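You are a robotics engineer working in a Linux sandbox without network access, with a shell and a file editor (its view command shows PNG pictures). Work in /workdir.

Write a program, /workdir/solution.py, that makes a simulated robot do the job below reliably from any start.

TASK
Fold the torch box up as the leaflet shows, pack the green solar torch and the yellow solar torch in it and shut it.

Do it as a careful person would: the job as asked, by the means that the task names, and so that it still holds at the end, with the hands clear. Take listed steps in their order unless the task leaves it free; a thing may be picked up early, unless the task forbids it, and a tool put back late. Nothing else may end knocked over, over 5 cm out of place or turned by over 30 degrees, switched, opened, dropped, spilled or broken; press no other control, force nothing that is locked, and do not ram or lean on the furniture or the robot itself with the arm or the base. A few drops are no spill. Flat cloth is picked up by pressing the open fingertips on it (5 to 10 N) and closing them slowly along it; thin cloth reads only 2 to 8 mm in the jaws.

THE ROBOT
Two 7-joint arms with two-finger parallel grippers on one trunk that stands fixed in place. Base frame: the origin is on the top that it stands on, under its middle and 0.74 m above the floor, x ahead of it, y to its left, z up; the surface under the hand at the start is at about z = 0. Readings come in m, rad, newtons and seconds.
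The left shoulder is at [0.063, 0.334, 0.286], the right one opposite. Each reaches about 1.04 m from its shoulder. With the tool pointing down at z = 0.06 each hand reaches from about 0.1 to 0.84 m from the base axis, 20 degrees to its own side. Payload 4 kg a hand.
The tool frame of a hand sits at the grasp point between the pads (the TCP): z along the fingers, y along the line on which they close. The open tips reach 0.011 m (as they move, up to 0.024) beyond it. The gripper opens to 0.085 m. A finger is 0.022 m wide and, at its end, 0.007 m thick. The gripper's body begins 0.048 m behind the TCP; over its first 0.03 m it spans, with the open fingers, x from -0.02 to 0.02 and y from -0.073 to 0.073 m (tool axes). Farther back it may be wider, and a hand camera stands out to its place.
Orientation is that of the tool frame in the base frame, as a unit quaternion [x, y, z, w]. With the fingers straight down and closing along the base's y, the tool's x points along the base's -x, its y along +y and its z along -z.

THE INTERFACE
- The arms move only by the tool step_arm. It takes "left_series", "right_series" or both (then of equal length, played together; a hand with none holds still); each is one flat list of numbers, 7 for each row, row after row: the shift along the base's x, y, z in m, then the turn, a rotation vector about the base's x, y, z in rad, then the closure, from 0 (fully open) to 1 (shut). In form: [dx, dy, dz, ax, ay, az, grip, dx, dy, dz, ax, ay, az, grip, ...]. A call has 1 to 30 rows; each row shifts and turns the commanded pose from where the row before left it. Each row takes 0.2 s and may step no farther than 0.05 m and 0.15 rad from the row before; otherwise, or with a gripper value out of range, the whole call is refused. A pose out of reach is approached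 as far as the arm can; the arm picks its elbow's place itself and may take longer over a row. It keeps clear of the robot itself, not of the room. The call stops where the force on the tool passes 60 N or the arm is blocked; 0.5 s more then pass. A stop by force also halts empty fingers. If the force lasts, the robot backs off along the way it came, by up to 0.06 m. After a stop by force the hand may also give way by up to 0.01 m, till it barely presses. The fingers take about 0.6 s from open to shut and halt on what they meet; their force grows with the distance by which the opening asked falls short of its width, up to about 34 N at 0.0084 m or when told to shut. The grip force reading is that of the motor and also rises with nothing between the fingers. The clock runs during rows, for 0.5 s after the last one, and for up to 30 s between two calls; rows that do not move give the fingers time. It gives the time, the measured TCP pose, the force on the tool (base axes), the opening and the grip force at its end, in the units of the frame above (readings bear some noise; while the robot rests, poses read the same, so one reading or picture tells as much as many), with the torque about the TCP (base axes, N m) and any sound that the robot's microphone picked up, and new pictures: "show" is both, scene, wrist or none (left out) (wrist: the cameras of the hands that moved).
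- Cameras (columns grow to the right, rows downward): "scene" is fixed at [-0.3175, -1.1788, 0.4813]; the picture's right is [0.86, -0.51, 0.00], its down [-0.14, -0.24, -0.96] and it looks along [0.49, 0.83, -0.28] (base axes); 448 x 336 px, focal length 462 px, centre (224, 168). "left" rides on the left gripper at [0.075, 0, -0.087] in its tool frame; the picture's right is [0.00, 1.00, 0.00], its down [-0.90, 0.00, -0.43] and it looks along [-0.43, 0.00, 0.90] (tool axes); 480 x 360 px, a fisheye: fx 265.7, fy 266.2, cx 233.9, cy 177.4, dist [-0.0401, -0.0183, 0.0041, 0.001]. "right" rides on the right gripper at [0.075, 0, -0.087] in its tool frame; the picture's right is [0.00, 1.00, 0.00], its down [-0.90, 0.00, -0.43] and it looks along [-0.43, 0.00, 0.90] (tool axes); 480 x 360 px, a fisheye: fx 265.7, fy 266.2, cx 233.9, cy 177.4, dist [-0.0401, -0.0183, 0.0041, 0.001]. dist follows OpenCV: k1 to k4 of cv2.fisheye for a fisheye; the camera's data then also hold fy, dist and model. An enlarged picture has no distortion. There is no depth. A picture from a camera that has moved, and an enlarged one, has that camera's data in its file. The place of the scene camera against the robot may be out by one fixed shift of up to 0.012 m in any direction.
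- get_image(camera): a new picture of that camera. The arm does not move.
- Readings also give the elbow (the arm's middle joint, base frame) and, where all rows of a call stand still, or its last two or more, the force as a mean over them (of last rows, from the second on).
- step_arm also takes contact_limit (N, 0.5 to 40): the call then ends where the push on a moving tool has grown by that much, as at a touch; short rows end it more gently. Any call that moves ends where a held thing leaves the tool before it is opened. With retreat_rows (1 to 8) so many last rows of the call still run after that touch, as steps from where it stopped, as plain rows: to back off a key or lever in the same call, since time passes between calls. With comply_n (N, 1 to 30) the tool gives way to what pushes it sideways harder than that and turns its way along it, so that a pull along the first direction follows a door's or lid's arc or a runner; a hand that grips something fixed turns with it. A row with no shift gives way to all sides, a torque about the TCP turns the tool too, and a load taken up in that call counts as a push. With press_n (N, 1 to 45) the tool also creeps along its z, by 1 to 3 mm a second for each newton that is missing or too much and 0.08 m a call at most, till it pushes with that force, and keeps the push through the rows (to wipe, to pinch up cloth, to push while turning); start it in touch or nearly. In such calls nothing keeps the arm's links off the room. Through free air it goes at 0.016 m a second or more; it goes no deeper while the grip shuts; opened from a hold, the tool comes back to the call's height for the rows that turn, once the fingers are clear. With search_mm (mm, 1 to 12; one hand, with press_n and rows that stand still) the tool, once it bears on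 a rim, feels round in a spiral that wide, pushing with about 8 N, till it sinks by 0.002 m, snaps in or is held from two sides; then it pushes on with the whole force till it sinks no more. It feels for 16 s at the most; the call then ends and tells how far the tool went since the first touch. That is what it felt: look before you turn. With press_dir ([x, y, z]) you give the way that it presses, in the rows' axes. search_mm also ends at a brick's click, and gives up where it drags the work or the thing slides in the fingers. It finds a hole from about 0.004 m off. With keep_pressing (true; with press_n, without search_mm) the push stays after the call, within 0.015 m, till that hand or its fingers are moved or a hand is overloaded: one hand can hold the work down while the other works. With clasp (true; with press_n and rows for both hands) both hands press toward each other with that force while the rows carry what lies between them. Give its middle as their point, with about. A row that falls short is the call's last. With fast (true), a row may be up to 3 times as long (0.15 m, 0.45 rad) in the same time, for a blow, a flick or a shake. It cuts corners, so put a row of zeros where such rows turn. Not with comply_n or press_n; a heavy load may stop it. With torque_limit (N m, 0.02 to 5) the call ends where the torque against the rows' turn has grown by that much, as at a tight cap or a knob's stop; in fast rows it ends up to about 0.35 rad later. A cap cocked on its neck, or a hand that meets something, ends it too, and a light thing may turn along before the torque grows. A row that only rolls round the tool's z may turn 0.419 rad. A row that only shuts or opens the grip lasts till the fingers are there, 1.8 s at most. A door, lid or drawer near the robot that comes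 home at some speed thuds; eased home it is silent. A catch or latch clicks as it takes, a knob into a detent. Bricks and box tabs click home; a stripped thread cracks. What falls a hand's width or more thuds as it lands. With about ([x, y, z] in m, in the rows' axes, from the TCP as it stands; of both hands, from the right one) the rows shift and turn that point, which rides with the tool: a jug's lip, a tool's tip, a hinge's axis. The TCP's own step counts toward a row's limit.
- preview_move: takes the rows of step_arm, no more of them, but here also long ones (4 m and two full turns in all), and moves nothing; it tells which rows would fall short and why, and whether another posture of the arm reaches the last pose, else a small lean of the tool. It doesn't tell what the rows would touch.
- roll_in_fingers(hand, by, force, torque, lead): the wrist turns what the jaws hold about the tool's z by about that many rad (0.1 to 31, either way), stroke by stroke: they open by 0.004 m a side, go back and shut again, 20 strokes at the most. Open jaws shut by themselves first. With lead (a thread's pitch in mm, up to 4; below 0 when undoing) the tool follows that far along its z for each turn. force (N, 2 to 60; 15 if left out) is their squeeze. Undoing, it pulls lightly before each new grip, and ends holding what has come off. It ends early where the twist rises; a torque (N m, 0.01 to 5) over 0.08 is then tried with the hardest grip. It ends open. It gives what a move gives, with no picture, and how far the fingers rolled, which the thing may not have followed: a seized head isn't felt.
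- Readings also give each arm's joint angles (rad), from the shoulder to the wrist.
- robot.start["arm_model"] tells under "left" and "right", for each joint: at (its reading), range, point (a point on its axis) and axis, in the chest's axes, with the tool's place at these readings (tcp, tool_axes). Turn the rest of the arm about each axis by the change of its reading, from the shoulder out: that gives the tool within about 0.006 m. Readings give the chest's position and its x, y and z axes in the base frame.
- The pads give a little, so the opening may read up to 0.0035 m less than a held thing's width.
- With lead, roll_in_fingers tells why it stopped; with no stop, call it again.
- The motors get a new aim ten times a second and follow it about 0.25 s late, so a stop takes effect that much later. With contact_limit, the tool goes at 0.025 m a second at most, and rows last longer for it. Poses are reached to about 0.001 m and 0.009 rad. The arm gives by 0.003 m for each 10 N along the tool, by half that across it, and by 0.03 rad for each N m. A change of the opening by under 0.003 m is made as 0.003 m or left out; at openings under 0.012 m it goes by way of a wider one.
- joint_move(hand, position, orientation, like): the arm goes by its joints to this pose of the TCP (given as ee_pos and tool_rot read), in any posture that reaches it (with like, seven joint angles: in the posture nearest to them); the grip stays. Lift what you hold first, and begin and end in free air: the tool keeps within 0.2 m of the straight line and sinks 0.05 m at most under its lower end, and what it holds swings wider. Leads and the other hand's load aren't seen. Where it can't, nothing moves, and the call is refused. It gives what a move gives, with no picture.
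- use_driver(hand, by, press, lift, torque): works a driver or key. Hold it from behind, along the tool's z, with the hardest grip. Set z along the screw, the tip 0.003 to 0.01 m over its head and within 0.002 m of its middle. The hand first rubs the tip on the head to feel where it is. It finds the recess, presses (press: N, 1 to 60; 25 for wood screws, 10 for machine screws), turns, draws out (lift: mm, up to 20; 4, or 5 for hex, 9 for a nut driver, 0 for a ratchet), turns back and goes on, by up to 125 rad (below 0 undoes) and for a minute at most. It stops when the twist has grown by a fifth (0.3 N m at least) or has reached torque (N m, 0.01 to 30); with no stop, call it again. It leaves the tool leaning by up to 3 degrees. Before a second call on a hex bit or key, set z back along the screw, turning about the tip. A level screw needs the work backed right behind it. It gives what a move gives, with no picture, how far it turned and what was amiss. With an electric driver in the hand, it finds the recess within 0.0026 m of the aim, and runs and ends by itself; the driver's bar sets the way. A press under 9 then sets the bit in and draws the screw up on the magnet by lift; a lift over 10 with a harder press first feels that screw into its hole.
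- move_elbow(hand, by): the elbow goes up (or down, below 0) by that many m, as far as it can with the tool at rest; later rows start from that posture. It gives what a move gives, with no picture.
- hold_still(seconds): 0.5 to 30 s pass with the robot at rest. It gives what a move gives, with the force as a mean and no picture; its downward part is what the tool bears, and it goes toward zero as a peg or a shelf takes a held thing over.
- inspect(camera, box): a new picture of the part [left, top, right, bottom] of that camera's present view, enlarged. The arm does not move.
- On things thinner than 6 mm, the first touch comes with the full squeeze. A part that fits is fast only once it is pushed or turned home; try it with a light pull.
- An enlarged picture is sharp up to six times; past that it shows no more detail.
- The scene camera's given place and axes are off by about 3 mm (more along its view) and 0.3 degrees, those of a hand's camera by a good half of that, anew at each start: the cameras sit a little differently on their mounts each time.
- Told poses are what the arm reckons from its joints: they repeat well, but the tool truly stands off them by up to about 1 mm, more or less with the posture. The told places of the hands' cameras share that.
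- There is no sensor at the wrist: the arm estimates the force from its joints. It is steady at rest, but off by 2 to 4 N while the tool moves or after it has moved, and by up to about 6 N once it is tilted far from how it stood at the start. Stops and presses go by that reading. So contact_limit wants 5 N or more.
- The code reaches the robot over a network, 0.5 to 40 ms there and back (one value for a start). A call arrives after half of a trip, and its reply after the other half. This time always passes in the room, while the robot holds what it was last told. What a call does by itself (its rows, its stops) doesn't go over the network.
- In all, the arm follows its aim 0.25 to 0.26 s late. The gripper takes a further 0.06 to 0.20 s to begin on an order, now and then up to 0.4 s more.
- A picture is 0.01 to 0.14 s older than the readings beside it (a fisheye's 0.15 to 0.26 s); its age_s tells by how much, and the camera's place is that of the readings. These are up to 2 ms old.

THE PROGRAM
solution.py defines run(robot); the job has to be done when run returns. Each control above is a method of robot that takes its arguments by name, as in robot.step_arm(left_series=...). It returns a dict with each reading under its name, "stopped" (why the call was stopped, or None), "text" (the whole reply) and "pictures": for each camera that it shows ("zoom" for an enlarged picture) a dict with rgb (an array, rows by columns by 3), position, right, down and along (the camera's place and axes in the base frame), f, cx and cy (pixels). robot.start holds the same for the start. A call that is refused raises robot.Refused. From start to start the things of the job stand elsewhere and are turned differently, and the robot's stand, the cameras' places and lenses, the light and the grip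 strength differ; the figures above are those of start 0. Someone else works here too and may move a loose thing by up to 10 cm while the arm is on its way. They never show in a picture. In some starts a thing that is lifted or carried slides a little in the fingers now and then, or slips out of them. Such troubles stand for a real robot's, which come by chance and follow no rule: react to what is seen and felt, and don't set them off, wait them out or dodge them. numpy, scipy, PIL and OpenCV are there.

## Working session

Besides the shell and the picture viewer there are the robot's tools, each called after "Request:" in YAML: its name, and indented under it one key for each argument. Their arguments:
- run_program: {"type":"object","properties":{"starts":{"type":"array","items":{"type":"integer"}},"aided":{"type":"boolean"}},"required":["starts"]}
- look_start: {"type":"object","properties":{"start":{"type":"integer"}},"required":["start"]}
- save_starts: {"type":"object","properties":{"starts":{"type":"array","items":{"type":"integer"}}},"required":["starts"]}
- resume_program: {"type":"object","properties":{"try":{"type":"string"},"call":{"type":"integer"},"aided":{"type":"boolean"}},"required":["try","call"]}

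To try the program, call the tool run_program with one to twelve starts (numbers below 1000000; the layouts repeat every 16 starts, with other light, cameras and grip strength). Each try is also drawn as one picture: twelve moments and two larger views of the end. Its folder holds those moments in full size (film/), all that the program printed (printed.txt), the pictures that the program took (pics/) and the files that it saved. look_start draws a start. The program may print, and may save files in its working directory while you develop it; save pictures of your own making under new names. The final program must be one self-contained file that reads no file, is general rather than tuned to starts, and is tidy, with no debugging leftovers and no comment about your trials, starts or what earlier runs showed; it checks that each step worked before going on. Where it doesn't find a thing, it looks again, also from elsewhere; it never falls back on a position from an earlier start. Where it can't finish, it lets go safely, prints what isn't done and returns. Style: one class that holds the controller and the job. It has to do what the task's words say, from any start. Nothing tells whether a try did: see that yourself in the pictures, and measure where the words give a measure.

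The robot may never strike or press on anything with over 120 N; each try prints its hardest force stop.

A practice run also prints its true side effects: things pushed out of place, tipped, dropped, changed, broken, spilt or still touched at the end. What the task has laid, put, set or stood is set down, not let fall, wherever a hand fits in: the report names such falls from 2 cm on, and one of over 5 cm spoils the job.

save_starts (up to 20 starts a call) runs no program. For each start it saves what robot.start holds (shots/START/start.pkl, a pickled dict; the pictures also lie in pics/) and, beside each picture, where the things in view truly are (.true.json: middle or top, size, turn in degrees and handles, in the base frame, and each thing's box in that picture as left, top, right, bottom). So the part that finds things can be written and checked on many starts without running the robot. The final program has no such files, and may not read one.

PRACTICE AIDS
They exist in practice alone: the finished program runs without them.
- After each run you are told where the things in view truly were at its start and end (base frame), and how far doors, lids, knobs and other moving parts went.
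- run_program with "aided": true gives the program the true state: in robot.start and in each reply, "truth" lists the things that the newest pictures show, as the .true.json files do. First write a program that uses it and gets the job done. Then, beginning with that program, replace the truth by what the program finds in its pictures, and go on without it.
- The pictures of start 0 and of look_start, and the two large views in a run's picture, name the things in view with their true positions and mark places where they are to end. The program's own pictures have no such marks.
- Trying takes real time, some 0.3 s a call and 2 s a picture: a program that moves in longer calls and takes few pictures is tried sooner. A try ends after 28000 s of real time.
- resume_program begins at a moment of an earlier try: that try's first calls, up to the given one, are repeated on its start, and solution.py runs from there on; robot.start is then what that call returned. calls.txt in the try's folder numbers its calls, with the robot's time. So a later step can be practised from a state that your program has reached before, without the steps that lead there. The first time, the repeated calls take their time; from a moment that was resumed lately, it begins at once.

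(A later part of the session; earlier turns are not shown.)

```bash
cd /workdir && cat src/b_motion.py src/c_look.py
```

```text
class TorchPacker:
    def __init__(self, robot):
        self.robot, self.reading = robot, robot.start
        self.aim = {hand: self.pose(hand) for hand in HANDS}
        self.grip = {hand: float(np.clip(1 - self.width(hand) / OPENING, 0, 1)) for hand in HANDS}
        self.shoulder = {hand: np.r_[robot.start["arm_model"][hand]["point"][0][:2], robot.start["chest position"][2]]
                         for hand in HANDS}
        self.column = {hand: balls(self.shoulder[hand] * [1, 1, 0], self.shoulder[hand], 0.05, 7) for hand in HANDS}
        self.post = np.vstack([[[0, 0, 0.0, 0.052], [0, 0, 0.035, 0.05]],
                               balls([0.052, 0, 0.11], [-0.08, 0, 0.11], 0.025, 6),
                               balls([0, 0, 0.1], [-0.12, 0, 0.85], 0.022, 22)])
        self.mount = {hand: np.zeros(6) for hand in HANDS}
        self.camera, self.casts = {}, {hand: np.ones((100, 3)) for hand in HANDS}
        self.holding = dict.fromkeys(HANDS)
        self.box, self.torches, self.packed = None, [], []
        self.table = None
        self.leaflet, self.footprint = cKDTree(np.zeros((0, 3))), np.zeros((0, 4))
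        self.outcomes = [{}]
        self.attempt = self.clicks = 0
        self.wary = True

    # ------------------------------------------------------------------ readings and rows

    def pose(self, hand):
        return (np.array(self.reading[hand + "_ee_pos"]),
                Rotation.from_quat(self.reading[hand + "_tool_rot"]).as_matrix())

    def width(self, hand):
        return self.reading[hand + "_grip_width"]

    def force(self, hand):
        return np.array(self.reading[hand + "_ft_force"])

    def call(self, name, **arguments):
        try:
            reply = getattr(self.robot, name)(**arguments)
        except self.robot.Refused as refusal:
            raise Trouble(f"the robot refused {name}: {refusal}") from refusal
        if "left_ee_pos" in reply:
            self.reading = reply
        self.clicks += sum(line.count("click") for line in reply["text"].splitlines() if line.startswith("heard"))
        return reply

    def divided(self, hand, keys, step, swing):
        """A key for each row on the way through the keys: (position, axes) or (position, axes, grip), None for no change."""
        path = [(*self.aim[hand], self.grip[hand])]
        for key in keys:
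            position, axes, grip = path[-1]
            shift = np.zeros(3) if key[0] is None else key[0] - position
            spin = np.zeros(3) if key[1] is None else Rotation.from_matrix(key[1] @ axes.T).as_rotvec()
            closing = key[2] - grip if len(key) > 2 else 0.0
            count = int(np.ceil(max(np.linalg.norm(shift) / step, np.linalg.norm(spin) / swing, 0.5) - 1e-6))
            path += [(position + part * shift, cv2.Rodrigues(part * spin)[0] @ axes, grip + part * closing)
                     for part in np.arange(1, count + 1) / count]
        return path[1:]

    def move(self, hand, keys, step=0.04, swing=0.14, rest=0, **options):
        """Play the keys. Tells whether the call ended at a touch that was asked for."""
        path = self.divided(hand, [*keys, *[(None, None)] * rest], step, swing)
        while path:
            part, path = path[:30], path[30:]
            rows = [[*(b[0] - a[0]), *Rotation.from_matrix(b[1] @ a[1].T).as_rotvec(), np.clip(b[2], 0, 1)]
                    for a, b in zip([self.aim[hand], *part], part)]
            reply = self.call("step_arm", **{hand + "_series": np.ravel(rows).tolist()}, **options)
            stop = reply["stopped"] or ("short of its aim" if "out of reach" in reply["text"] else "")
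            row = re.search(r"row (\d+)", stop)
            done = min(int(row[1]), len(part)) - 1 if row else len(part) - 1
            self.aim[hand], self.grip[hand] = self.pose(hand) if stop else part[done][:2], part[done][2]
            if "as much as was asked" in stop:
                return True
            if "left the tool" in stop and not self.holding[hand]:
                path = self.divided(hand, part[done + 1:] + path or part[-1:], step, swing)
            elif stop:
                raise Trouble(f"the {hand} hand was {stop}")
        return False

    def shift(self, hand, by, **options):
        return self.move(hand, [(self.aim[hand][0] + by, None)], **options)

    def ease(self, hand, *keys):
        """Go gently through poses at which nothing should be in the way."""
        if self.move(hand, keys, contact_limit=12):
            raise Trouble(f"something is in the way of the {hand} hand")

    def set_grip(self, hand, grip):
        self.move(hand, [(None, None, grip)], rest=2)

    def take_hold(self, hand, what, *grips):
        self.holding[hand] = what
        self.move(hand, [(None, None, grip) for grip in grips], rest=3)

    def release(self, hand, grip):
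        self.set_grip(hand, grip)
        self.holding[hand] = None

    def wait(self, seconds):
        self.call("hold_still", seconds=seconds)

    # ------------------------------------------------------------------ the arms' own shape

    def posture(self, hand, positions, axes):
        """For each pose, with the elbow up: the elbow, the last joint's roll and the slack to the joints' ends."""
        offset = positions - WRIST * axes[..., 2] - self.shoulder[hand]
        span, line = np.linalg.norm(offset, axis=-1), unit(offset)
        reach = np.clip(span, 0.2, 0.73)[..., None]
        foot = (UPPER_ARM ** 2 - FOREARM ** 2 + reach ** 2) / (2 * reach)
        elbow = foot * line + np.sqrt(UPPER_ARM ** 2 - foot ** 2) * unit(UP - line[..., 2:] * line)
        wrist_bend = np.arccos(np.clip((unit(offset - elbow) * axes[..., 2]).sum(-1), -1, 1))
        camera = axes[..., 0] + axes[..., 2, :1] * (axes[..., 2] - UP) / (1 - axes[..., 2, 2:])
        roll = np.radians(wrap(bearing(camera) - bearing(line)))
        slack = np.min([span - 0.243, 0.72 - span, 0.1 * (2.0 - wrist_bend), 0.1 * (2.85 - abs(roll)),
                        0.1 * (2.8 - abs(np.radians(bearing(line)))), np.linalg.norm(offset[..., :2], axis=-1) - 0.14], axis=0)
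        return self.shoulder[hand] + elbow, roll, slack

    def arm(self, hand, positions, axes, grips, elbows):
        """For each pose, the balls of the arm and then those of the hand."""
        wrists, grips = positions - WRIST * axes[..., 2], np.asarray(grips)[..., None]
        local = np.stack(np.broadcast_arrays(HAND[:, 0], HAND[:, 1] + HAND[:, 2] * (1 - grips) * OPENING,
                                             HAND[:, 3] + HAND[:, 4] * grips), axis=-1)
        centres = positions[..., None, :] + local @ np.swapaxes(axes, -1, -2)
        return np.concatenate([balls(self.shoulder[hand] + 0 * elbows, elbows, 0.052, 9), balls(elbows, wrists, 0.05, 7),
                               balls(wrists, positions - 0.165 * axes[..., 2], 0.046, 4),
                               np.concatenate([centres, 0 * centres[..., :1] + HAND[:, 5:]], axis=-1)], axis=-2)

    def shape(self, hand, keys, chained=True):
        """For each key, the balls that the arm fills and its room to its own ends and to what stands fixed."""
        positions, axes, grips = (np.array(part) for part in zip(*keys))
        elbows, roll, slack = self.posture(hand, positions, axes)
        if chained:
            slack[1:][abs(np.diff(roll)) > np.pi] = -1.0
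        filled = self.arm(hand, positions, axes, grips, elbows)
        columns = np.minimum(gap(filled[:, ARM_BALLS - 4:], self.column[hand]), gap(filled, self.column[other(hand)]))
        round_post = np.maximum(positions[:, 0] + 0.05, positions[:, 1] * np.sign(self.shoulder[hand][1]))
        return filled, np.min([slack, columns - 0.006, gap(filled, self.post), clearance(filled, self.leaflet), round_post], axis=0)

    def standing(self, hand):
        """The balls that the arm fills now."""
        return self.arm(hand, *self.pose(hand), 1 - self.width(hand) / OPENING, np.array(self.reading[hand + "_elbow"]))

    def fixtures(self):
        return np.vstack([self.post, *self.column.values()])

    # ------------------------------------------------------------------ ways through the air

    def sweep(self, hand, points, first_axes, last_axes):
        """Poses along a polyline; the hand spins the way that its last joint has room for."""
        points = np.array(points)
        run = np.r_[0, np.cumsum(np.linalg.norm(np.diff(points, axis=0), axis=1) + 1e-6)]
        leans, rolls = [], []
        for point, axes in ((points[0], first_axes), (points[-1], last_axes)):
            leans.append(unit(np.cross(-UP, axes[:, 2])) * np.arccos(np.clip(-axes[2, 2], -1, 1)))
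            wrist, tool = (bearing(point - back * axes[:, 2] - self.shoulder[hand]) for back in (WRIST, 0))
            rolls.append(wrap(bearing(cv2.Rodrigues(-leans[-1])[0] @ axes[:, 0]) - wrist) + wrap(wrist - tool))
        count = int(np.ceil(max(run[-1] / 0.04, abs(rolls[1] - rolls[0]) / 15,
                                np.linalg.norm(leans[1] - leans[0]) / 0.12, 1)))
        poses = []
        for part in np.arange(1, count + 1) / count:
            point = np.array([np.interp(part * run[-1], run, points[:, i]) for i in range(3)])
            camera = heading(bearing(point - self.shoulder[hand]) + rolls[0] + part * (rolls[1] - rolls[0]))
            poses.append((point, cv2.Rodrigues(leans[0] + part * (leans[1] - leans[0]))[0] @ downward(camera)))
        return poses

    def route(self, hand, start, goal, obstacle, load=None):
        """The shortest way up, across and down from one key to another that clears the other arm's balls, or None.

        load holds the points of what the hand carries, in the tool's axes; that stays over the table if it can."""
        things, obstacle = cKDTree(self.things()), obstacle + BERTH
        ends, slack = self.shape(hand, [start, goal], chained=False)
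        wanted = min(0.02, slack.min() - 0.004, gap(ends + BERTH, obstacle).min() - 0.004)
        ways = []
        for height in (0.12, 0.17, 0.23, 0.29, 0.35):
            first, last = (np.r_[end[0][:2], max(end[0][2], height)] for end in (start, goal))
            angles = np.linspace(*(bearing(p - self.shoulder[hand]) for p in (first, last)), 7)[1:-1]
            ways.append([first, last])
            ways += [[first, np.array([x, y, (first[2] + last[2]) / 2]), last]
                     for x, y in itertools.product((0.12, 0.2, 0.28, 0.36, 0.44), np.arange(-0.6, 0.61, 0.1))]
            ways += [[first, *(self.shoulder[hand] * [1, 1, 0] + radius * heading(a) + UP * first[2] for a in angles), last]
                     for radius in (0.27, 0.31, 0.36)]
        ways.sort(key=lambda way: np.linalg.norm(np.diff([start[0], *way, goal[0]], axis=0), axis=1).sum())
        best, best_room = None, min(0.0, wanted - 0.004)
        for way in ways:
            air = [(way[0], start[1], start[2])] + [(*pose, goal[2]) for pose in self.sweep(hand, way, start[1], goal[1])]
            filled, slack = self.shape(hand, air + [goal])
            room = min(slack.min(), gap(filled + BERTH, obstacle).min(), clearance(filled[:-1], things).min() + wanted - 0.02)
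            if load is not None and room > best_room:
                borne = specks(np.vstack([position + load @ axes.T for position, axes, _ in air]))
                support = self.support(borne[:, :3].reshape(len(air), -1, 3).mean(1))
                room = min(room, wanted, gap(borne, np.vstack([obstacle, self.fixtures()])) + 0.01,
                           min(clearance(borne, things), clearance(borne, self.leaflet)) - 0.015)
                room *= np.interp(min(0.05, support[0], support[-1]) - support.min(), (0.01, 0.022), (1, 0.4))
            if room >= wanted:
                return air + [goal]
            if room > best_room:
                best, best_room = air + [goal], room
        return best

    def travel(self, hand, position, axes, grip=None, load=None):
        """Bring the hand through the air to a pose that is itself in the air, in legs after which the elbow catches up."""
        self.aim[hand] = self.pose(hand)
        goal = np.array(position, float), axes, self.grip[hand] if grip is None else grip
        keys = self.route(hand, (*self.aim[hand], self.grip[hand]), goal, self.standing(other(hand)), load)
        if keys is None:
            raise Trouble(f"there is no clear way for the {hand} hand")
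        low = position[2] < 0.2
        swings = [bearing(key[0] - self.shoulder[hand]) for key in keys[:len(keys) - low]]
        legs = np.cumsum(abs(np.diff(swings, prepend=swings[0]))) // 40
        for leg in np.unique(legs):
            self.move(hand, [keys[i] for i in np.flatnonzero(legs == leg)], step=0.045 if load is None else 0.03, swing=0.148)
            self.raise_elbow(hand)
        if low:
            self.ease(hand, goal)
        if np.linalg.norm(self.pose(hand)[0] - position) > 0.002:
            self.aim[hand] = self.pose(hand)
            self.move(hand, [goal], step=0.02)
        self.raise_elbow(hand)

    def raise_elbow(self, hand):
        if np.linalg.norm(self.posture(hand, *self.aim[hand])[0] - self.reading[hand + "_elbow"]) > 0.04:
            self.call("move_elbow", hand=hand, by=0.3)

    def home(self, hand):
        side = np.sign(self.shoulder[hand][1])
        return self.shoulder[hand] * [1, 1, 0] + 0.38 * heading(50 * side) + 0.22 * UP, downward(heading(50 * side)), 1.0

    def go_home(self, hand):
        if np.linalg.norm(self.pose(hand)[0] - self.home(hand)[0]) > 0.01:
            if self.route(hand, (*self.pose(hand), self.grip[hand]), self.home(hand), self.standing(other(hand))) is None:
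                self.travel(other(hand), *self.home(other(hand)))
            self.travel(hand, *self.home(hand))
        if abs(self.reading[hand + "_joint angles"][2]) > 0.5:
            with contextlib.suppress(Trouble):
                self.straighten(hand, *self.home(hand)[:2])

    def straighten(self, hand, position, axes):
        like = [-np.radians(50), 0.2, 0, 1.8, 0, 1.3, 0]
        self.call("joint_move", hand=hand, position=[float(x) for x in position],
                  orientation=Rotation.from_matrix(axes).as_quat().tolist(), like=like)
        self.aim[hand] = self.pose(hand)

    def unwind(self, hand):
        """From any posture, bring an arm to its own side with the elbow up and the camera outward."""
        x, y, z = self.aim[hand][0]
        for key in (((x, y, max(z, 0.32)), None), ((min(x, 0.38), y, 0.36), None, 1.0)):
            with contextlib.suppress(Trouble):
                self.move(hand, [key])
        position, axes, _ = self.home(hand)
        self.straighten(hand, position + 0.1 * UP, axes)

    # ------------------------------------------------------------------ looking

    def screen(self, hand, own):
        """The balls that may hide things from a hand's camera, given those of its own arm."""
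        return np.vstack([np.vstack([self.fixtures(), self.standing(other(hand)), own[:ARM_BALLS]]) + [0, 0, 0, 0.008],
                          own[ARM_BALLS + 3:]])

    def view(self, hand):
        self.move(hand, [(None, None)], rest=1)
        picture = self.call("get_image", camera=hand)["pictures"][hand]
        view = remounted({"hand": hand, "position": np.array(picture["position"]), "dist": list(picture["dist"]),
                          "axes": np.column_stack([picture["right"], picture["down"], picture["along"]]),
                          "centre": np.array([picture["cx"], picture["cy"]]),
                          "focal": np.array([picture["f"], picture["fy"]])}, self.mount[hand])
        position, axes = self.pose(hand)
        self.camera[hand] = {**view, "position": (view["position"] - position) @ axes, "axes": axes.T @ view["axes"]}
        height, width = picture["rgb"].shape[:2]
        pixels = np.stack(np.meshgrid(np.arange(0.5, width, 2), np.arange(0.5, height, 2)), axis=-1)
        covered = hidden(view["position"], rays(view, pixels), self.screen(hand, self.standing(hand)))
        self.casts[hand] = np.vstack([self.casts[hand], colour_casts(picture["rgb"])])
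        cast = np.median(self.casts[hand], axis=0)
        return {**view, **colour_maps(picture["rgb"], cast, covered.repeat(2, 0).repeat(2, 1)[:height, :width])}

    def look(self, spot, targets, before=()):
        """A view from above the spot that shows as many of the targets as can be, from elsewhere than before."""
        options = []
        for hand, angle, dx, dy in itertools.product(HANDS, range(0, 360, 90), (0, 0.06, -0.06, 0.12), (0, 0.08, -0.08, 0.16, -0.16)):
            camera, way = self.camera[hand], heading(self.box["yaw"] + angle)
            axes, eye = downward(way, 10, -way), spot * [1, 1, 0] + 0.02 * way + [dx, dy, 0.39]
            key = eye - axes @ camera["position"], axes, 1.0
            filled, slack = self.shape(hand, [key])
            if min(slack[0], gap(filled[0], self.shape(other(hand), [self.home(other(hand))])[0][0])) < 0.015:
                continue
            pixels = project({**camera, "position": eye, "axes": axes @ camera["axes"]}, targets)
            shown = (abs(pixels - camera["centre"]) < camera["centre"] - 8).all(1)
            shown &= ~hidden(eye, unit(targets - eye), np.vstack([self.fixtures(), filled[0, :ARM_BALLS], filled[0, ARM_BALLS + 3:]]))
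            again = sum(view["hand"] == hand and view["axes"][:, 0] @ axes[:, 1] > 0.7 for view in before)
            options.append((shown.mean() - np.hypot(dx, dy) - again - 0.15 * np.linalg.norm(key[0] - self.pose(hand)[0]), hand, key))
        if not options:
            raise Trouble("no hand can look there")
        _, hand, key = max(options, key=lambda option: option[0])
        self.go_home(other(hand))
        self.travel(hand, *key)
        return self.view(hand)

    def overview(self, stations):
        """Views from high stations, each given for the left hand as x, y and the camera's heading."""
        views = []
        for hand in HANDS:
            side = np.sign(self.shoulder[hand][1])
            self.go_home(other(hand))
            for x, y, camera in stations:
                key = np.array([x, side * y, 0.33]), downward(heading(side * camera)), 1.0
                if self.shape(hand, [key])[1][0] > 0.01:
                    with contextlib.suppress(Trouble):
                        self.travel(hand, *key)
                    views.append(self.view(hand))
        return views

    def survey(self):
        """Find the table, the blank, the leaflet and the torches, and correct the cameras' mounts on the blank."""
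        views = self.overview((NEAR_STATIONS, NEAR_STATIONS + FAR_STATIONS, FAR_STATIONS + NEAR_STATIONS)[self.attempt % 3])
        chart = charted(views)
        self.table = settle([chart], "table", table_faces, [{"x": 0, "y": 0, "yaw": yaw} for yaw in (0, 60, 120)], 0.08, 0.001)
        self.find_leaflet(chart, views)
        card = chart["cells"][(chart["card"] > 0) & (self.support(chart["cells"]) > 0)]
        x, y, _ = np.median(card, axis=0) if len(card) else np.zeros(3)
        box = settle([chart], "card", card_faces, [{"x": x, "y": y, "yaw": yaw} for yaw in range(0, 360, 30)], 0.04, 0.002)
        if agreement([chart], "card", card_faces(box))[0] < 0.92 or any(has_moved(view, box) for view in views):
            raise Trouble("the blank is not in sight")
        self.box, mount = fit_card(views, box, POSE_SPREAD, 0.0015)
        self.mount = {hand: self.mount[hand] + mount[hand] for hand in HANDS}
        torches = self.search_torches([remounted(view, mount[view["hand"]]) for view in views])
        if len(torches) < 2:
            raise Trouble("the torches are not both in sight")
        self.torches = torches

    def support(self, points):
        """How far inside the table's edge the points lie."""
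        return (TABLE_HALF - abs((points[..., :3] - place(self.table)) @ turn(UP, self.table["yaw"])[:, :2])).min(axis=-1)

    def find_leaflet(self, chart, views):
        paper = filtered(chart["paper"] > 0, cv2.MORPH_OPEN, 3)
        points = chart["cells"][paper & (self.support(chart["cells"]) > 0.01)]
        if len(points) > 300:
            x, y, _ = np.median(points, axis=0)
            starts = [{"x": x, "y": y, "yaw": self.table["yaw"] + yaw} for yaw in range(0, 360, 90)]
            faces = leaflet_faces(settle(views, "paper", leaflet_faces, starts, 0.04, 0.002))
            self.leaflet, self.footprint = cKDTree(covering(faces, 12)), specks(faces[0][::2] * [1, 1, 0])

    def search_torches(self, views):
        """The torches that the views show on the table, at most two, the greener one first."""
        chart = charted(views)
        coloured = (chart["torch"] > 0) & (self.support(chart["cells"]) > 0.005)
        count, labels = cv2.connectedComponents(filtered(coloured, cv2.MORPH_CLOSE, 7).astype(np.uint8))
        blobs = sorted((chart["cells"][labels == label] for label in range(1, count)), key=len, reverse=True)
        found = []
        for blob in [blob for blob in blobs if len(blob) > 40][:5] * 2:
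            near = [view for view in views if (sample(view["torch"], project(view, blob[None, ::5] + 0.02 * UP)) > 0).any()]
            if len(found) < 2 and near:
                spots = blob[len(blob) // 8::len(blob) // 4]
                starts = [{"x": x, "y": y, "yaw": yaw} for x, y, _ in spots for yaw in range(0, 360, 60)]
                lying = settle(near, "torch", torch_faces, starts, 0.03, 0.003)
                starts = [{**lying, "yaw": lying["yaw"] + flip, "tilt": tilt} for flip in (0, 180) for tilt in (25, -25)]
                leaning = settle(near, "torch", torch_faces, starts, 0.02, 0.002, ["tilt"])
                better = overlap(near, "torch", torch_faces(leaning)) > 1.1 * overlap(near, "torch", torch_faces(lying))
                torch = fit_torch(near, leaning if better and abs(leaning["tilt"]) > 10 else lying)
                share, pixels = agreement(near, "torch", torch_faces(torch))
                if share > 0.85 and pixels > 500 and self.support(place(torch)) > 0.01:
                    found.append((-overlap(near, "green", torch_faces(torch)) / pixels, torch))
                    views = [{**view, "torch": np.where(silhouette(view, torch_faces(torch)), np.int8(-1), view["torch"])}
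                             for view in views]
        return [torch for _, torch in sorted(found, key=lambda pair: pair[0])]

    def see_box(self, v=0.04):
        """Look at the box anew, from above v: where it is, which of the outcomes came about, and how its panels stand."""
        def likeliest(pose):
            return max(({**guess, **pose} for guess in guesses),
                       key=lambda b: overlap(views, "card", card_faces(b)) + 100 * ({**guesses[0], **pose} == b))

        views, guesses = [], [{**self.box, **outcome} for outcome in self.outcomes]
        guesses += [{**guess, **{a: guess.get(b, 0) for a, b in ROCKERS.items()}}
                    for guess in guesses if any(map(guess.get, ROCKERS)) and not self.packed]
        creases = [name for name in (*ROCKERS, "lid") if self.outcomes[0].get(name)]
        for again in range(3):
            views.append(self.look(self.at(0, v), np.vstack(card_faces(guesses[0]))[::4], views))
            starts = [{**guess, "x": guess["x"] + dx, "y": guess["y"] + dy} for guess in (guesses[0], likeliest({}))
                      for dx, dy in itertools.product((0, -0.07, 0.07)[:1 + 2 * again], repeat=2)]
            box = settle(views, "card", card_faces, starts, 0.02, 0.002)
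            box = likeliest({key: box[key] for key in POSE_SPREAD})
            splayed = [name for name in box if name.endswith("ear") and box[name] < 45]
            box = settle(views, "card", card_faces, [box], 0.016, 0.002, creases + splayed)
            box[min(ROCKERS, key=lambda name: box.get(name, 0))] = 0
            box = fit_card(views, box, {**POSE_SPREAD, **self.loose(box)})[0]
            share, pixels = agreement(views, "card", card_faces(box))
            if share > 0.92 and pixels > 8000 and strays(views, card_faces(box)) < 0.12 * pixels:
                self.box, self.outcomes = box, [{}]
                return views
        raise Trouble("the box does not look as it should")

    @staticmethod
    def loose(box):
        """The creases whose angle may differ from what was last known, and by how many degrees."""
        locked = box.get("inner wall") == 90
        spreads = {}
        for name in panels():
            if box.get(name) and not (name.endswith("ear") and box[name] > 45) and name not in ("wall top", "inner wall"):
                spreads[name] = 0.7 if locked and (name.endswith("side") or name == "front wall") else 4.0
        return spreads

    def check_box(self, view):
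        """With a hand about to go down: make sure that nobody has moved the box."""
        if self.wary and has_moved(view, self.box):
            self.wary = False
            raise Trouble("the box is not where it was")

    def stowed(self, torch):
        """Whether a torch lies in the box, clear of where the wings and the flap go, and leaves room for another."""
        u, v, _ = ((torch_points(torch) - place(self.box)) @ turn(UP, self.box["yaw"])).T
        return (self.angle("inner wall") == 90 and not torch.get("tilt") and abs(u).max() < WING_U - CARD
                and any(low < v.min() and v.max() < high for low, high in ((-0.066, 0.02), (0.002, END_V + CARD))))

    def count_packed(self, torch):
        self.torches.remove(torch)
        self.packed.append(((place(torch) - place(self.box)) @ self.along, wrap(torch["yaw"] - self.box["yaw"])))

    def see_torches(self):
        """Find both torches anew, from above where they were or else from all round.

        No more of them count as packed than before, so one that has fallen into the box is yet to be laid there."""
        views = [self.look(place(torch), torch_points(torch)) for torch in self.torches]
        views.append(self.look(place(self.box), card_faces(self.box)[0], views))
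        for stations in ((), NEAR_STATIONS, FAR_STATIONS):
            views += self.overview(stations) if stations else []
            torches = self.search_torches(views)
            if len(torches) == 2:
                count, self.torches, self.packed = len(self.packed), torches, []
                for torch in list(filter(self.stowed, torches))[:count]:
                    self.count_packed(torch)
                return
        raise Trouble("the torches are not both in sight")
```

```bash
cd /workdir && cat src/d_plan.py; cat dev/w.py
```

```text
    # ------------------------------------------------------------------ planning a step

    @property
    def across(self):
        return heading(self.box["yaw"])

    @property
    def along(self):
        return heading(self.box["yaw"] + 90)

    @property
    def far(self):
        """The sign of u on the side that is away from the robot."""
        return 1 if self.across[0] > 0 else -1

    def at(self, u, v, z=0.0):
        return place(self.box) + u * self.across + v * self.along + z * UP

    def angle(self, panel):
        return self.box.get(panel, 0.0)

    def slope(self):
        """How far the lid has come round from lying flat."""
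        return self.angle("back wall") + self.angle("lid")

    def side_point(self, side, v, z):
        """The point at a height z over the middle of the upper part of a standing side."""
        return self.at(side * (SIDE_U + 0.054 * np.cos(np.radians(self.angle(f"{SIDES[side]} side")))), v, z)

    def things(self):
        """Points on the box and on the torches that are not in a hand."""
        lying = [torch_points(torch) for torch in self.torches if not torch.get("held")]
        return np.vstack([np.zeros((0, 3)), *lying, *([covering(card_faces(self.box))] if self.box else [])])

    @contextlib.contextmanager
    def supposing(self, changes):
        box, self.box = self.box, {**self.box, **changes}
        try:
            yield
        finally:
            self.box = box

    def swept(self, states=()):
        """The points that the card fills as it is, resting on its floor and in the given states, for the box at the origin."""
        card = np.vstack([covering(card_faces({**self.box, **state, **posed(np.zeros(3))})) for state in [{}, {"floor": 0}, *states]])
        return card[np.unique((card / 0.006).round(), axis=0, return_index=True)[1]]

    def box_rooms(self, poses, card):
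        """For each pose, what the card has to spare to the robot, to the leaflet and to tipping off the table."""
        def room(obstacle, points):
            local = (obstacle[:, :3] - poses[:, None] * [1, 1, 0]) @ spins(poses)
            return clearance(np.dstack([local, 0 * local[..., 0] + obstacle[:, 3]]), cKDTree(points))

        weight = np.array([np.vstack(card_faces({**self.box, **posed(np.zeros(3))})).mean(0), np.zeros(3)])
        return np.column_stack([room(self.fixtures(), card[card[:, 2] > 0.005]) - 0.002,
                                room(self.footprint, card * [1, 1, 0]) - 0.01,
                                self.support(carried(weight, poses)).min(1) - 0.035])

    def passable(self, poses):
        """Which of the poses the box can be slid through: those with room, or with as much as it has now."""
        rooms = self.box_rooms(np.vstack([pose_of(self.box), poses]), self.swept())
        return (rooms[1:] > np.minimum(rooms[0], 0) - 0.002).all(1)

    def pins(self, spots):
        """The ways (cost, key) to hold the card down at one of the spots (cost, u, v)."""
        leans = [(0, UP)] + [(25, heading(self.box["yaw"] + way)) for way in range(0, 360, 45)]
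        tools = [(0.0001 * lean[0], downward(heading(self.box["yaw"] + camera), *lean))
                 for camera in range(0, 360, 90) for lean in leans]
        spots = [(cost, self.at(u, v, CARD)) for cost, u, v in spots if self.support(self.at(u, v)) > 0.02]
        return [(cost + extra, (point + abs(axes[2, :2]) @ [PAD_HALF, PAD_THICK] * UP - TIP * axes[:, 2], axes, 1.0))
                for cost, point in spots for extra, axes in tools]

    def backstops(self):
        """The ways (cost, key) to stand the shut fingertips behind the upright back wall."""
        tools = [(0.0001 * abs(way - 90), downward(heading(self.box["yaw"] + camera), lean, heading(self.box["yaw"] + way)))
                 for camera in range(0, 360, 90) for lean, way in ((20, 90), (30, 90), (40, 90), (35, 50), (35, 130))]
        return [(cost + 0.1 * abs(u), (self.at(u, END_V + 0.0025 + abs(self.along @ axes[:, :2]) @ [PAD_HALF, PAD_THICK], 0.03)
                                       - TIP * axes[:, 2], axes, 1.0)) for u in (0, -0.03, 0.03, -0.06, 0.06) for cost, axes in tools]

    def stands(self, hand, helps, card):
        """Those of the helps (cost, key) that a hand has room for, the best first."""
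        if not helps:
            return []
        costs, keys = zip(*helps)
        filled, slack = self.shape(hand, keys, chained=False)
        slack = np.minimum(slack, self.shape(hand, [(p + HOVER * UP, axes, 1.0) for p, axes, _ in keys], chained=False)[1])
        slack[slack > 0] = np.minimum(slack[slack > 0], clearance(filled[slack > 0], card) + 0.01)
        order = np.argsort(costs - np.minimum(slack, AMPLE))
        return [(slack[i], costs[i], keys[i], filled[i] + BERTH) for i in order if slack[i] > SCANT]

    def share(self, strokes, helps=None, card=None, joins=0.0, chained=True, hands=HANDS):
        """The plan with the most room: a hand, one of the strokes (cost, keys, details), and one of the helps for the other.

        The helper stays at home till the share joins of the stroke is done. card holds the points that the card will fill."""
        best, best_score, entry = None, -1.0, None
        chance = np.random.default_rng(self.attempt)
        for hand in hands:
            resting = self.shape(other(hand), [self.home(other(hand))])[0][0] + BERTH
            partners = None if helps else [(AMPLE, 0.0, None, resting)]
            for cost, keys, details in strokes:
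                cost += chance.uniform(0, 0.003 * self.attempt)
                if AMPLE - cost <= best_score:
                    continue
                spread = [keys[i] for i in np.unique(np.linspace(0, len(keys) - 1, 14).round().astype(int))]
                filled, slack = self.shape(hand, [(keys[0][0] + HOVER * UP, *keys[0][1:])] + spread, chained)
                early, late = (part.reshape(-1, 4) for part in np.split(filled + BERTH, [int(joins * len(filled))]))
                slack = min(slack.min(), AMPLE, gap(resting, early) if joins else AMPLE)
                if slack <= SCANT or slack - cost <= best_score:
                    continue
                if partners is None:
                    partners = self.stands(other(hand), helps(), cKDTree(card[(card[:, 2] > 0.012) & (joins == 0)]))
                for pin_slack, pin_cost, pin, pin_filled in partners:
                    if min(pin_slack, AMPLE) - pin_cost - cost <= best_score:
                        break
                    room = min(slack, pin_slack, gap(pin_filled, late))
                    if room > SCANT and room - pin_cost - cost > best_score:
                        best = Plan(room, hand, details, pin, np.vstack([early, late, pin_filled]))
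                        best_score, entry = room - pin_cost - cost, keys[int(joins * len(keys))]
        if best and helps:
            (first, waits), (second, comes) = [(other(best.hand), best.pin), (best.hand, entry)][::-1 if joins else 1]
            if self.route(second, self.home(second), comes, self.shape(first, [waits])[0][0]) is None:
                return self.share(strokes, helps, card, joins, chained, [hand for hand in hands if hand != best.hand])
        return best

    def station(self, favourite):
        """The pose square to the robot at a given x, and shifted by a given amount the way that the lid points."""
        way = np.sign(self.along[1])
        return {"x": favourite[0], "y": way * favourite[1], "yaw": 90 - 90 * way}

    def ranking(self, poses, favourite):
        """The poses' order: first those that are near the favourite station and need little turning."""
        x, y, yaw = (grid_steps(poses, pose_of(self.station(favourite))) * GRID).T
        return np.argsort(np.hypot(x, 0.6 * y) + 0.002 * np.minimum(yaw, 36) + 0.0005 * abs(wrap(poses[:, 2] - self.box["yaw"])))

    def places(self, favourite):
        poses = pose_of(self.station(favourite)) + np.mgrid[-0.3:0.07:0.015, -0.42:0.43:0.03, -180:180:12].reshape(3, -1).T
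        return poses[self.ranking(poses, favourite)]

    def handles(self):
        """The ways to take a standing side, clear of the head of a packed torch: the side, v and the camera's way."""
        return [(side, v, facing) for side, v, facing in itertools.product(SIDES, (0, -0.045, 0.045), (1, -1))
                if self.angle(f"{SIDES[side]} side") > 42
                and not any(abs(v - lying) < 0.042 and side * heading(spin)[0] > 0 for lying, spin in self.packed)]

    def dragging_stroke(self, handle, poses):
        side, v, facing = handle
        outward, angle = np.array([side, 0, 0]), self.angle(f"{SIDES[side]} side")
        point = [side * SIDE_U, v, 0] + (WALL - 0.024 + TIP) * raised(outward, angle)
        tool = downward(np.array([0, facing, 0]), 90 - angle, outward)
        tipped, origin = card_frames({**self.box, **posed(np.zeros(3))})["floor"]
        positions = carried((origin + tipped @ (point - CARD / 2 * UP))[None], poses)[:, 0]
        return [(position, axes, 0.55) for position, axes in zip(positions, spins(poses) @ tipped @ tool)]

    def plan_slide(self, poses, strokes):
        """A way to slide the box through the poses by one of the strokes (cost, keys, step), or None."""
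        plan = self.share(strokes)
        if plan and self.passable(poses).all():
            trail = specks(np.vstack(carried(self.swept()[::2], poses)))
            return plan._replace(stroke=(plan.stroke, poses), filled=np.vstack([plan.filled, trail]))
        return None

    def plan_drag(self, poses):
        return self.plan_slide(poses, [(0.05 * abs(handle[1]), self.dragging_stroke(handle, poses), functools.partial(self.drag, handle))
                                       for handle in self.handles()])

    def plan_pushes(self, favourite):
        """The ways to slide the flat blank by a fingertip at its rim. It turns as a sheet does that rubs all over."""
        plans, middle = [], self.at(0, 0.06)
        for (u, v, way), side, skew, length in itertools.product(RIM, SIDES, (0, 25, -25), (0.025, 0.05, 0.08)):
            point, inward = self.at(side * u, v), heading(self.box["yaw"] + 90 + side * (way - 90))
            shifts = np.linspace(0, length, 5)[:, None] * (turn(UP, skew) @ inward)
            turns = np.degrees(np.cross(point - middle, shifts)[:, 2]) / (0.16 ** 2 + (point - middle) @ (point - middle))
            poses = np.array([point + shift + turn(UP, by) @ (place(self.box) - point) + (self.box["yaw"] + by) * UP
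                              for shift, by in zip(shifts, turns)])
            tips = point + np.vstack([-0.01 * inward, shifts]) - 0.0015 * UP
            options = [[self.leading(tip, inward, facing * inward) for tip in tips] for facing in (1, -1)]
            if self.support(tips).min() > 0.012:
                plans.append(self.plan_slide(poses, [(0.0, keys, functools.partial(self.push, keys)) for keys in options]))
        plans = [plan for plan in plans if plan]
        return [plans[i] for i in self.ranking(np.reshape([plan.stroke[1][-1] for plan in plans], (-1, 3)), favourite)]

    def drag_map(self):
        """A grid of poses round that of the box, and for each hand and handle the least effort of dragging it there."""
        cells = np.mgrid[-14:15, -18:19, -15:15]
        poses = pose_of(self.box) + GRID * cells.reshape(3, -1).T
        passable = (poses[:, 0] < 0.42) & (abs(poses[:, 1]) < 0.4)
        passable[passable] = self.passable(poses[passable])
        free = np.tile(passable, (2 * len(self.handles()), 1))
        for row, (hand, handle) in zip(free, itertools.product(HANDS, self.handles())):
            row[passable] = self.shape(hand, self.dragging_stroke(handle, poses[passable]), chained=False)[1] > 0.008
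        free = free.reshape(-1, *cells[0].shape)
        efforts, before = np.where(free & ~cells.any(0), 0, np.inf), None
        while not np.array_equal(efforts, before):
            stepped = minimum_filter(efforts, (1, 3, 3, 3), mode=("nearest", "nearest", "nearest", "wrap")) + 1
            efforts, before = np.where(free, np.minimum(np.minimum(efforts, stepped), efforts.min(0) + REGRASP), np.inf), efforts
        return poses, efforts.reshape(len(efforts), -1)

    def detour(self, goal, poses, efforts):
        """The legs, each a row of poses, along which a drag map leads to the goal; none if it does not."""
        def cheapest(effort, beside):
            effort = effort + 0.01 * np.linalg.norm(grid_steps(poses, pose_of(self.box)), axis=1)
            return np.where(grid_steps(poses, beside).max(1) < 1.01, effort, np.inf)

        ends = cheapest(efforts.min(0) + 2 * grid_steps(poses, goal).max(1), goal)
        if np.isinf(ends.min()):
            return []
        cell = ends.argmin()
        way, legs = efforts[:, cell].argmin(), [[poses[cell], goal]]
        while efforts[way, cell] > 0:
            if efforts[way, cell] == efforts[:, cell].min() + REGRASP:
                way = efforts[:, cell].argmin()
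                legs.insert(0, [poses[cell]])
            cell = cheapest(efforts[way], poses[cell]).argmin()
            legs[0].insert(0, poses[cell])
        return [np.array(leg) for leg in legs]

    def plan_drags(self, goal, drag_map):
        """One straight drag to the goal, or else several round what is in the way; none if neither will do."""
        here = pose_of(self.box)
        drags = [self.plan_drag(np.linspace(here, [*goal[:2], here[2] + wrap(goal[2] - here[2])], 14))]
        if not all(drags):
            drags = [self.plan_drag(leg) for leg in self.detour(goal, *drag_map())]
        return drags if all(drags) else []

    def prepare(self, strokes, helps, states, favourite, joins=0.0):
        """Plan a step in which the card goes through the states; first move the box and the torches if need be."""
        def plans_at(poses, spare=0.0):
            for pose in poses[(self.box_rooms(poses, card[card[:, 2] > 0.005]) > spare).all(1)]:
                with self.supposing(posed(pose)):
                    points = carried(card, pose[None])[0]
                    found = self.share(strokes(), helps, points, joins)
                if found:
                    yield found._replace(filled=np.vstack([found.filled, specks(points)])), pose

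        wanted = 0.012
        for _ in range(8):
            card, slides, drag_map = self.swept(states), [], functools.cache(self.drag_map)
            plan, _ = next(plans_at(pose_of(self.box)[None], -0.003), (None, None))
            if self.handles() and not (plan and plan.room > wanted):
                patience = 25
                for option, pose in plans_at(self.places(favourite)):
                    if option.room > (plan.room + 0.003 if plan else 0) and (drags := self.plan_drags(pose, drag_map)):
                        plan, slides = option, drags
                    patience -= plan is not None
                    if plan and plan.room > 0.016 or not patience:
                        break
            elif not plan:
                pushes = self.plan_pushes(favourite)
                slides = ([push for push in pushes if any(option.room > 0.008 for option, _ in plans_at(push.stroke[1][-1:]))] + pushes)[:1]
            if not plan and not slides:
                raise Trouble("there is no place where the hands can do this")
            filled = np.vstack([part.filled for part in (plan, *slides) if part])
            filled = filled[filled[:, 2] - filled[:, 3] < 0.08]
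            blocking = [torch for torch in self.torches if clearance(filled, cKDTree(torch_points(torch))) < 0.012]
            if not blocking and not slides:
                return plan
            for torch in blocking:
                self.park(torch, filled)
            for _, hand, (step, poses), _, _ in slides:
                if grid_steps(poses[:1], pose_of(self.box)).max() < 0.75:
                    step(hand, poses)
                    wanted = SCANT
        raise Trouble("the box does not stay where it is put")

# ---------------------------------------------------------------- dev wrapper
import pickle, time, base64, traceback
np.set_printoptions(precision=3, suppress=True, linewidth=200)
STATE = None
def log(*a):
    with open('log.txt', 'a') as f: print(*a, file=f)
def short(n): return ''.join(w[0] for w in n.split()) if ' ' in n else n
class Dev(TorchPacker):
    n = 0; maxf = 0
    def call(self, name, **a):
        try: r = super().call(name, **a)
        finally: self.n += 1
        if r.get('truth'):
            self.fresh = {t['name'].replace('torch box ', '').replace('lid ', ''): t for t in r['truth']}
        if name == 'step_arm':
            f = max(np.linalg.norm(self.force(h)) for h in HANDS); self.maxf = max(self.maxf, f)
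            if r['stopped']: log('   [%d] stop:' % self.n, r['stopped'][:110])
        for l in r['text'].split('\n'):
            if l.startswith('heard'): log('   [%d]' % self.n, l)
            if 'out of reach' in l and name == 'step_arm': log('   [%d]' % self.n, l[:300], [(h, self.pose(h)[0], self.reading[h + '_joint angles']) for h in HANDS])
        return r
    def compare(self):
        T = getattr(self, 'fresh', {}); out = []
        if 'torch box' in T:
            b = T['torch box']; out.append('err(%.1f,%.1f,%.1f) tilt %s' % (1000 * (self.box['x'] - b['centre'][0]), 1000 * (self.box['y'] - b['centre'][1]), wrap(self.box['yaw'] - b['yaw']), b.get('tilt')))
        last = getattr(self, 'last', {}); self.last = dict(last)
        for p in panels():
            pair = (round(self.angle(p)), round(T[p]['now']) if p in T and 'now' in T[p] else None); o = last.get(p, (0, 0))
            if abs(pair[0] - o[0]) > 1 or (pair[1] is not None and abs(pair[1] - (o[1] or 0)) > 1): out.append('%s=%s/%s' % (short(p), *pair)); self.last[p] = pair
        return '(%.3f,%.3f,%.1f) ' % (self.box['x'], self.box['y'], self.box['yaw']) + ' '.join(out)
    def see_box(self, *a):
        v = super().see_box(*a); log('  #%d see%d' % (self.n, len(v)), self.compare(), "ag %.3f st %.3f F%.0f" % (agreement(v, "card", card_faces(self.box))[0], strays(v, card_faces(self.box)) / agreement(v, "card", card_faces(self.box))[1], self.maxf)); self.maxf = 0; return v
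    def survey(self):
        super().survey(); log('#%d survey' % self.n, self.compare(), 'table', np.array(list(self.table.values())), 'torches', [np.array(list(t.values())) for t in self.torches], 'leaflet', self.leaflet.data[[0, 43]][:, :2].ravel() if self.leaflet.n else None)
    def see_torches(self):
        super().see_torches(); log('  #%d torches' % self.n, [np.array([t['x'], t['y'], t['yaw']]) for t in self.torches], self.packed)
    def pin(self, plan, *a):
        super().pin(plan, *a); h = other(plan.hand); self.pinnote = 'pin %.0fN lean %.0f' % (self.force(h)[2], np.degrees(np.arccos(-plan.pin[1][2, 2])))
        if self.force(h)[2] < 11: log('   [%d]' % self.n, self.pinnote)
    def prepare(self, *a, **k):
        p = super().prepare(*a, **k); self.note = '%s%.0f' % (p.hand[0], p.room * 1000); return p
    def take_hold(self, hand, what, *g):
        super().take_hold(hand, what, *g)
        if isinstance(what, tuple):
            T = getattr(self, 'fresh', {}); t = min((t for k, t in T.items() if 'solar torch' in k), key=lambda t: np.linalg.norm(t['centre'] - what[0]), default=None)
            log('  #%d grasp %s w=%.1f' % (self.n, hand, 1000 * self.width(hand)), what[0], t and 'local err %s' % ((what[0] - t['centre']) @ turn(UP, t['yaw'] + 90) * 1000 - [-14, 0, 5]).round(1))
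    def insist(self, what, finished, step):
        if getattr(self, 'skip_to', None) and what != self.skip_to: return
        self.skip_to = None
        if finished(): return
        state = {k: v for k, v in self.__dict__.items() if k not in ('robot', 'reading', 'fresh')}; state['skip_to'] = what
        pickle.dump(state, open('state_%d.pkl' % self.n, 'wb')); n0 = self.n; self.note = ''
        try: super().insist(what, finished, step)
        finally: log('%d-%d %s: %s tries %d t=%.0f' % (n0, self.n, what, self.note, self.attempt + 1, self.reading['time']))
        if what == globals().get('STOP'): raise Trouble('stop')
_print = print
def print(*a, **k):
    if 'file' not in k: log('!!', *a)
    _print(*a, **k)
def run(robot):
    if STATE:
        j = Dev.__new__(Dev); j.__dict__.update(pickle.loads(base64.b64decode(STATE))); j.robot, j.reading = robot, robot.start
        j.unwind = j.survey = lambda *a: None; j.__dict__.setdefault('casts', {h: np.ones((100, 3)) for h in HANDS})
        if globals().get('FROM'): j.skip_to = FROM
        insist = j.insist
        def first(*a):
            j.__dict__.pop('unwind', 0); j.__dict__.pop('survey', 0); j.__dict__.pop('insist', 0); insist(*a)
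        j.insist = first
    else: j = Dev(robot)
    try: j.work()
    except Exception: log(traceback.format_exc()); raise
def _pry(self, hand, approach, lift, release, bite):
    move = self.move; inward = unit(lift[0][0] - approach[-1][0]); notes = []
    def m(h, keys, **k):
        r = move(h, keys, **k)
        if k.get('step') in (0.003, 0.008):
            d = (self.aim[h][0] - self.pose(h)[0]) * 1000; notes.append('%.1f' % (d @ inward) + ('/%.1f' % d[2] if not notes else ''))
        return r
    self.move = m
    try: return TorchPacker.pry_up(self, hand, approach, lift, release, bite)
    finally: del self.move; log('   [%d] pry' % self.n, ' '.join(notes))
Dev.pry_up = _pry
def _push(self, keys, hand, poses):
    log('  #%d push' % self.n, hand, poses[0], '->', poses[-1]); TorchPacker.push(self, keys, hand, poses); log('  !! pushed', pose_of(self.box))
Dev.push = _push
def _straighten(self, hand, *a):
    q = self.reading[hand + '_joint angles']; TorchPacker.straighten(self, hand, *a)
    if abs(q[2]) > 1.2 and self.n > 10: log('   [%d] untwist' % self.n, hand, q[:3], '->', self.reading[hand + '_joint angles'][:3], a[0])
Dev.straighten = _straighten
def _raise_elbow(self, hand):
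    q = self.reading[hand + '_joint angles']; TorchPacker.raise_elbow(self, hand); r = self.reading[hand + '_joint angles']
    if abs(r[2]) > 1.2: log('   [%d] twisted' % self.n, hand, q[:3], '->', r[:3], self.aim[hand][0])
Dev.raise_elbow = _raise_elbow
```

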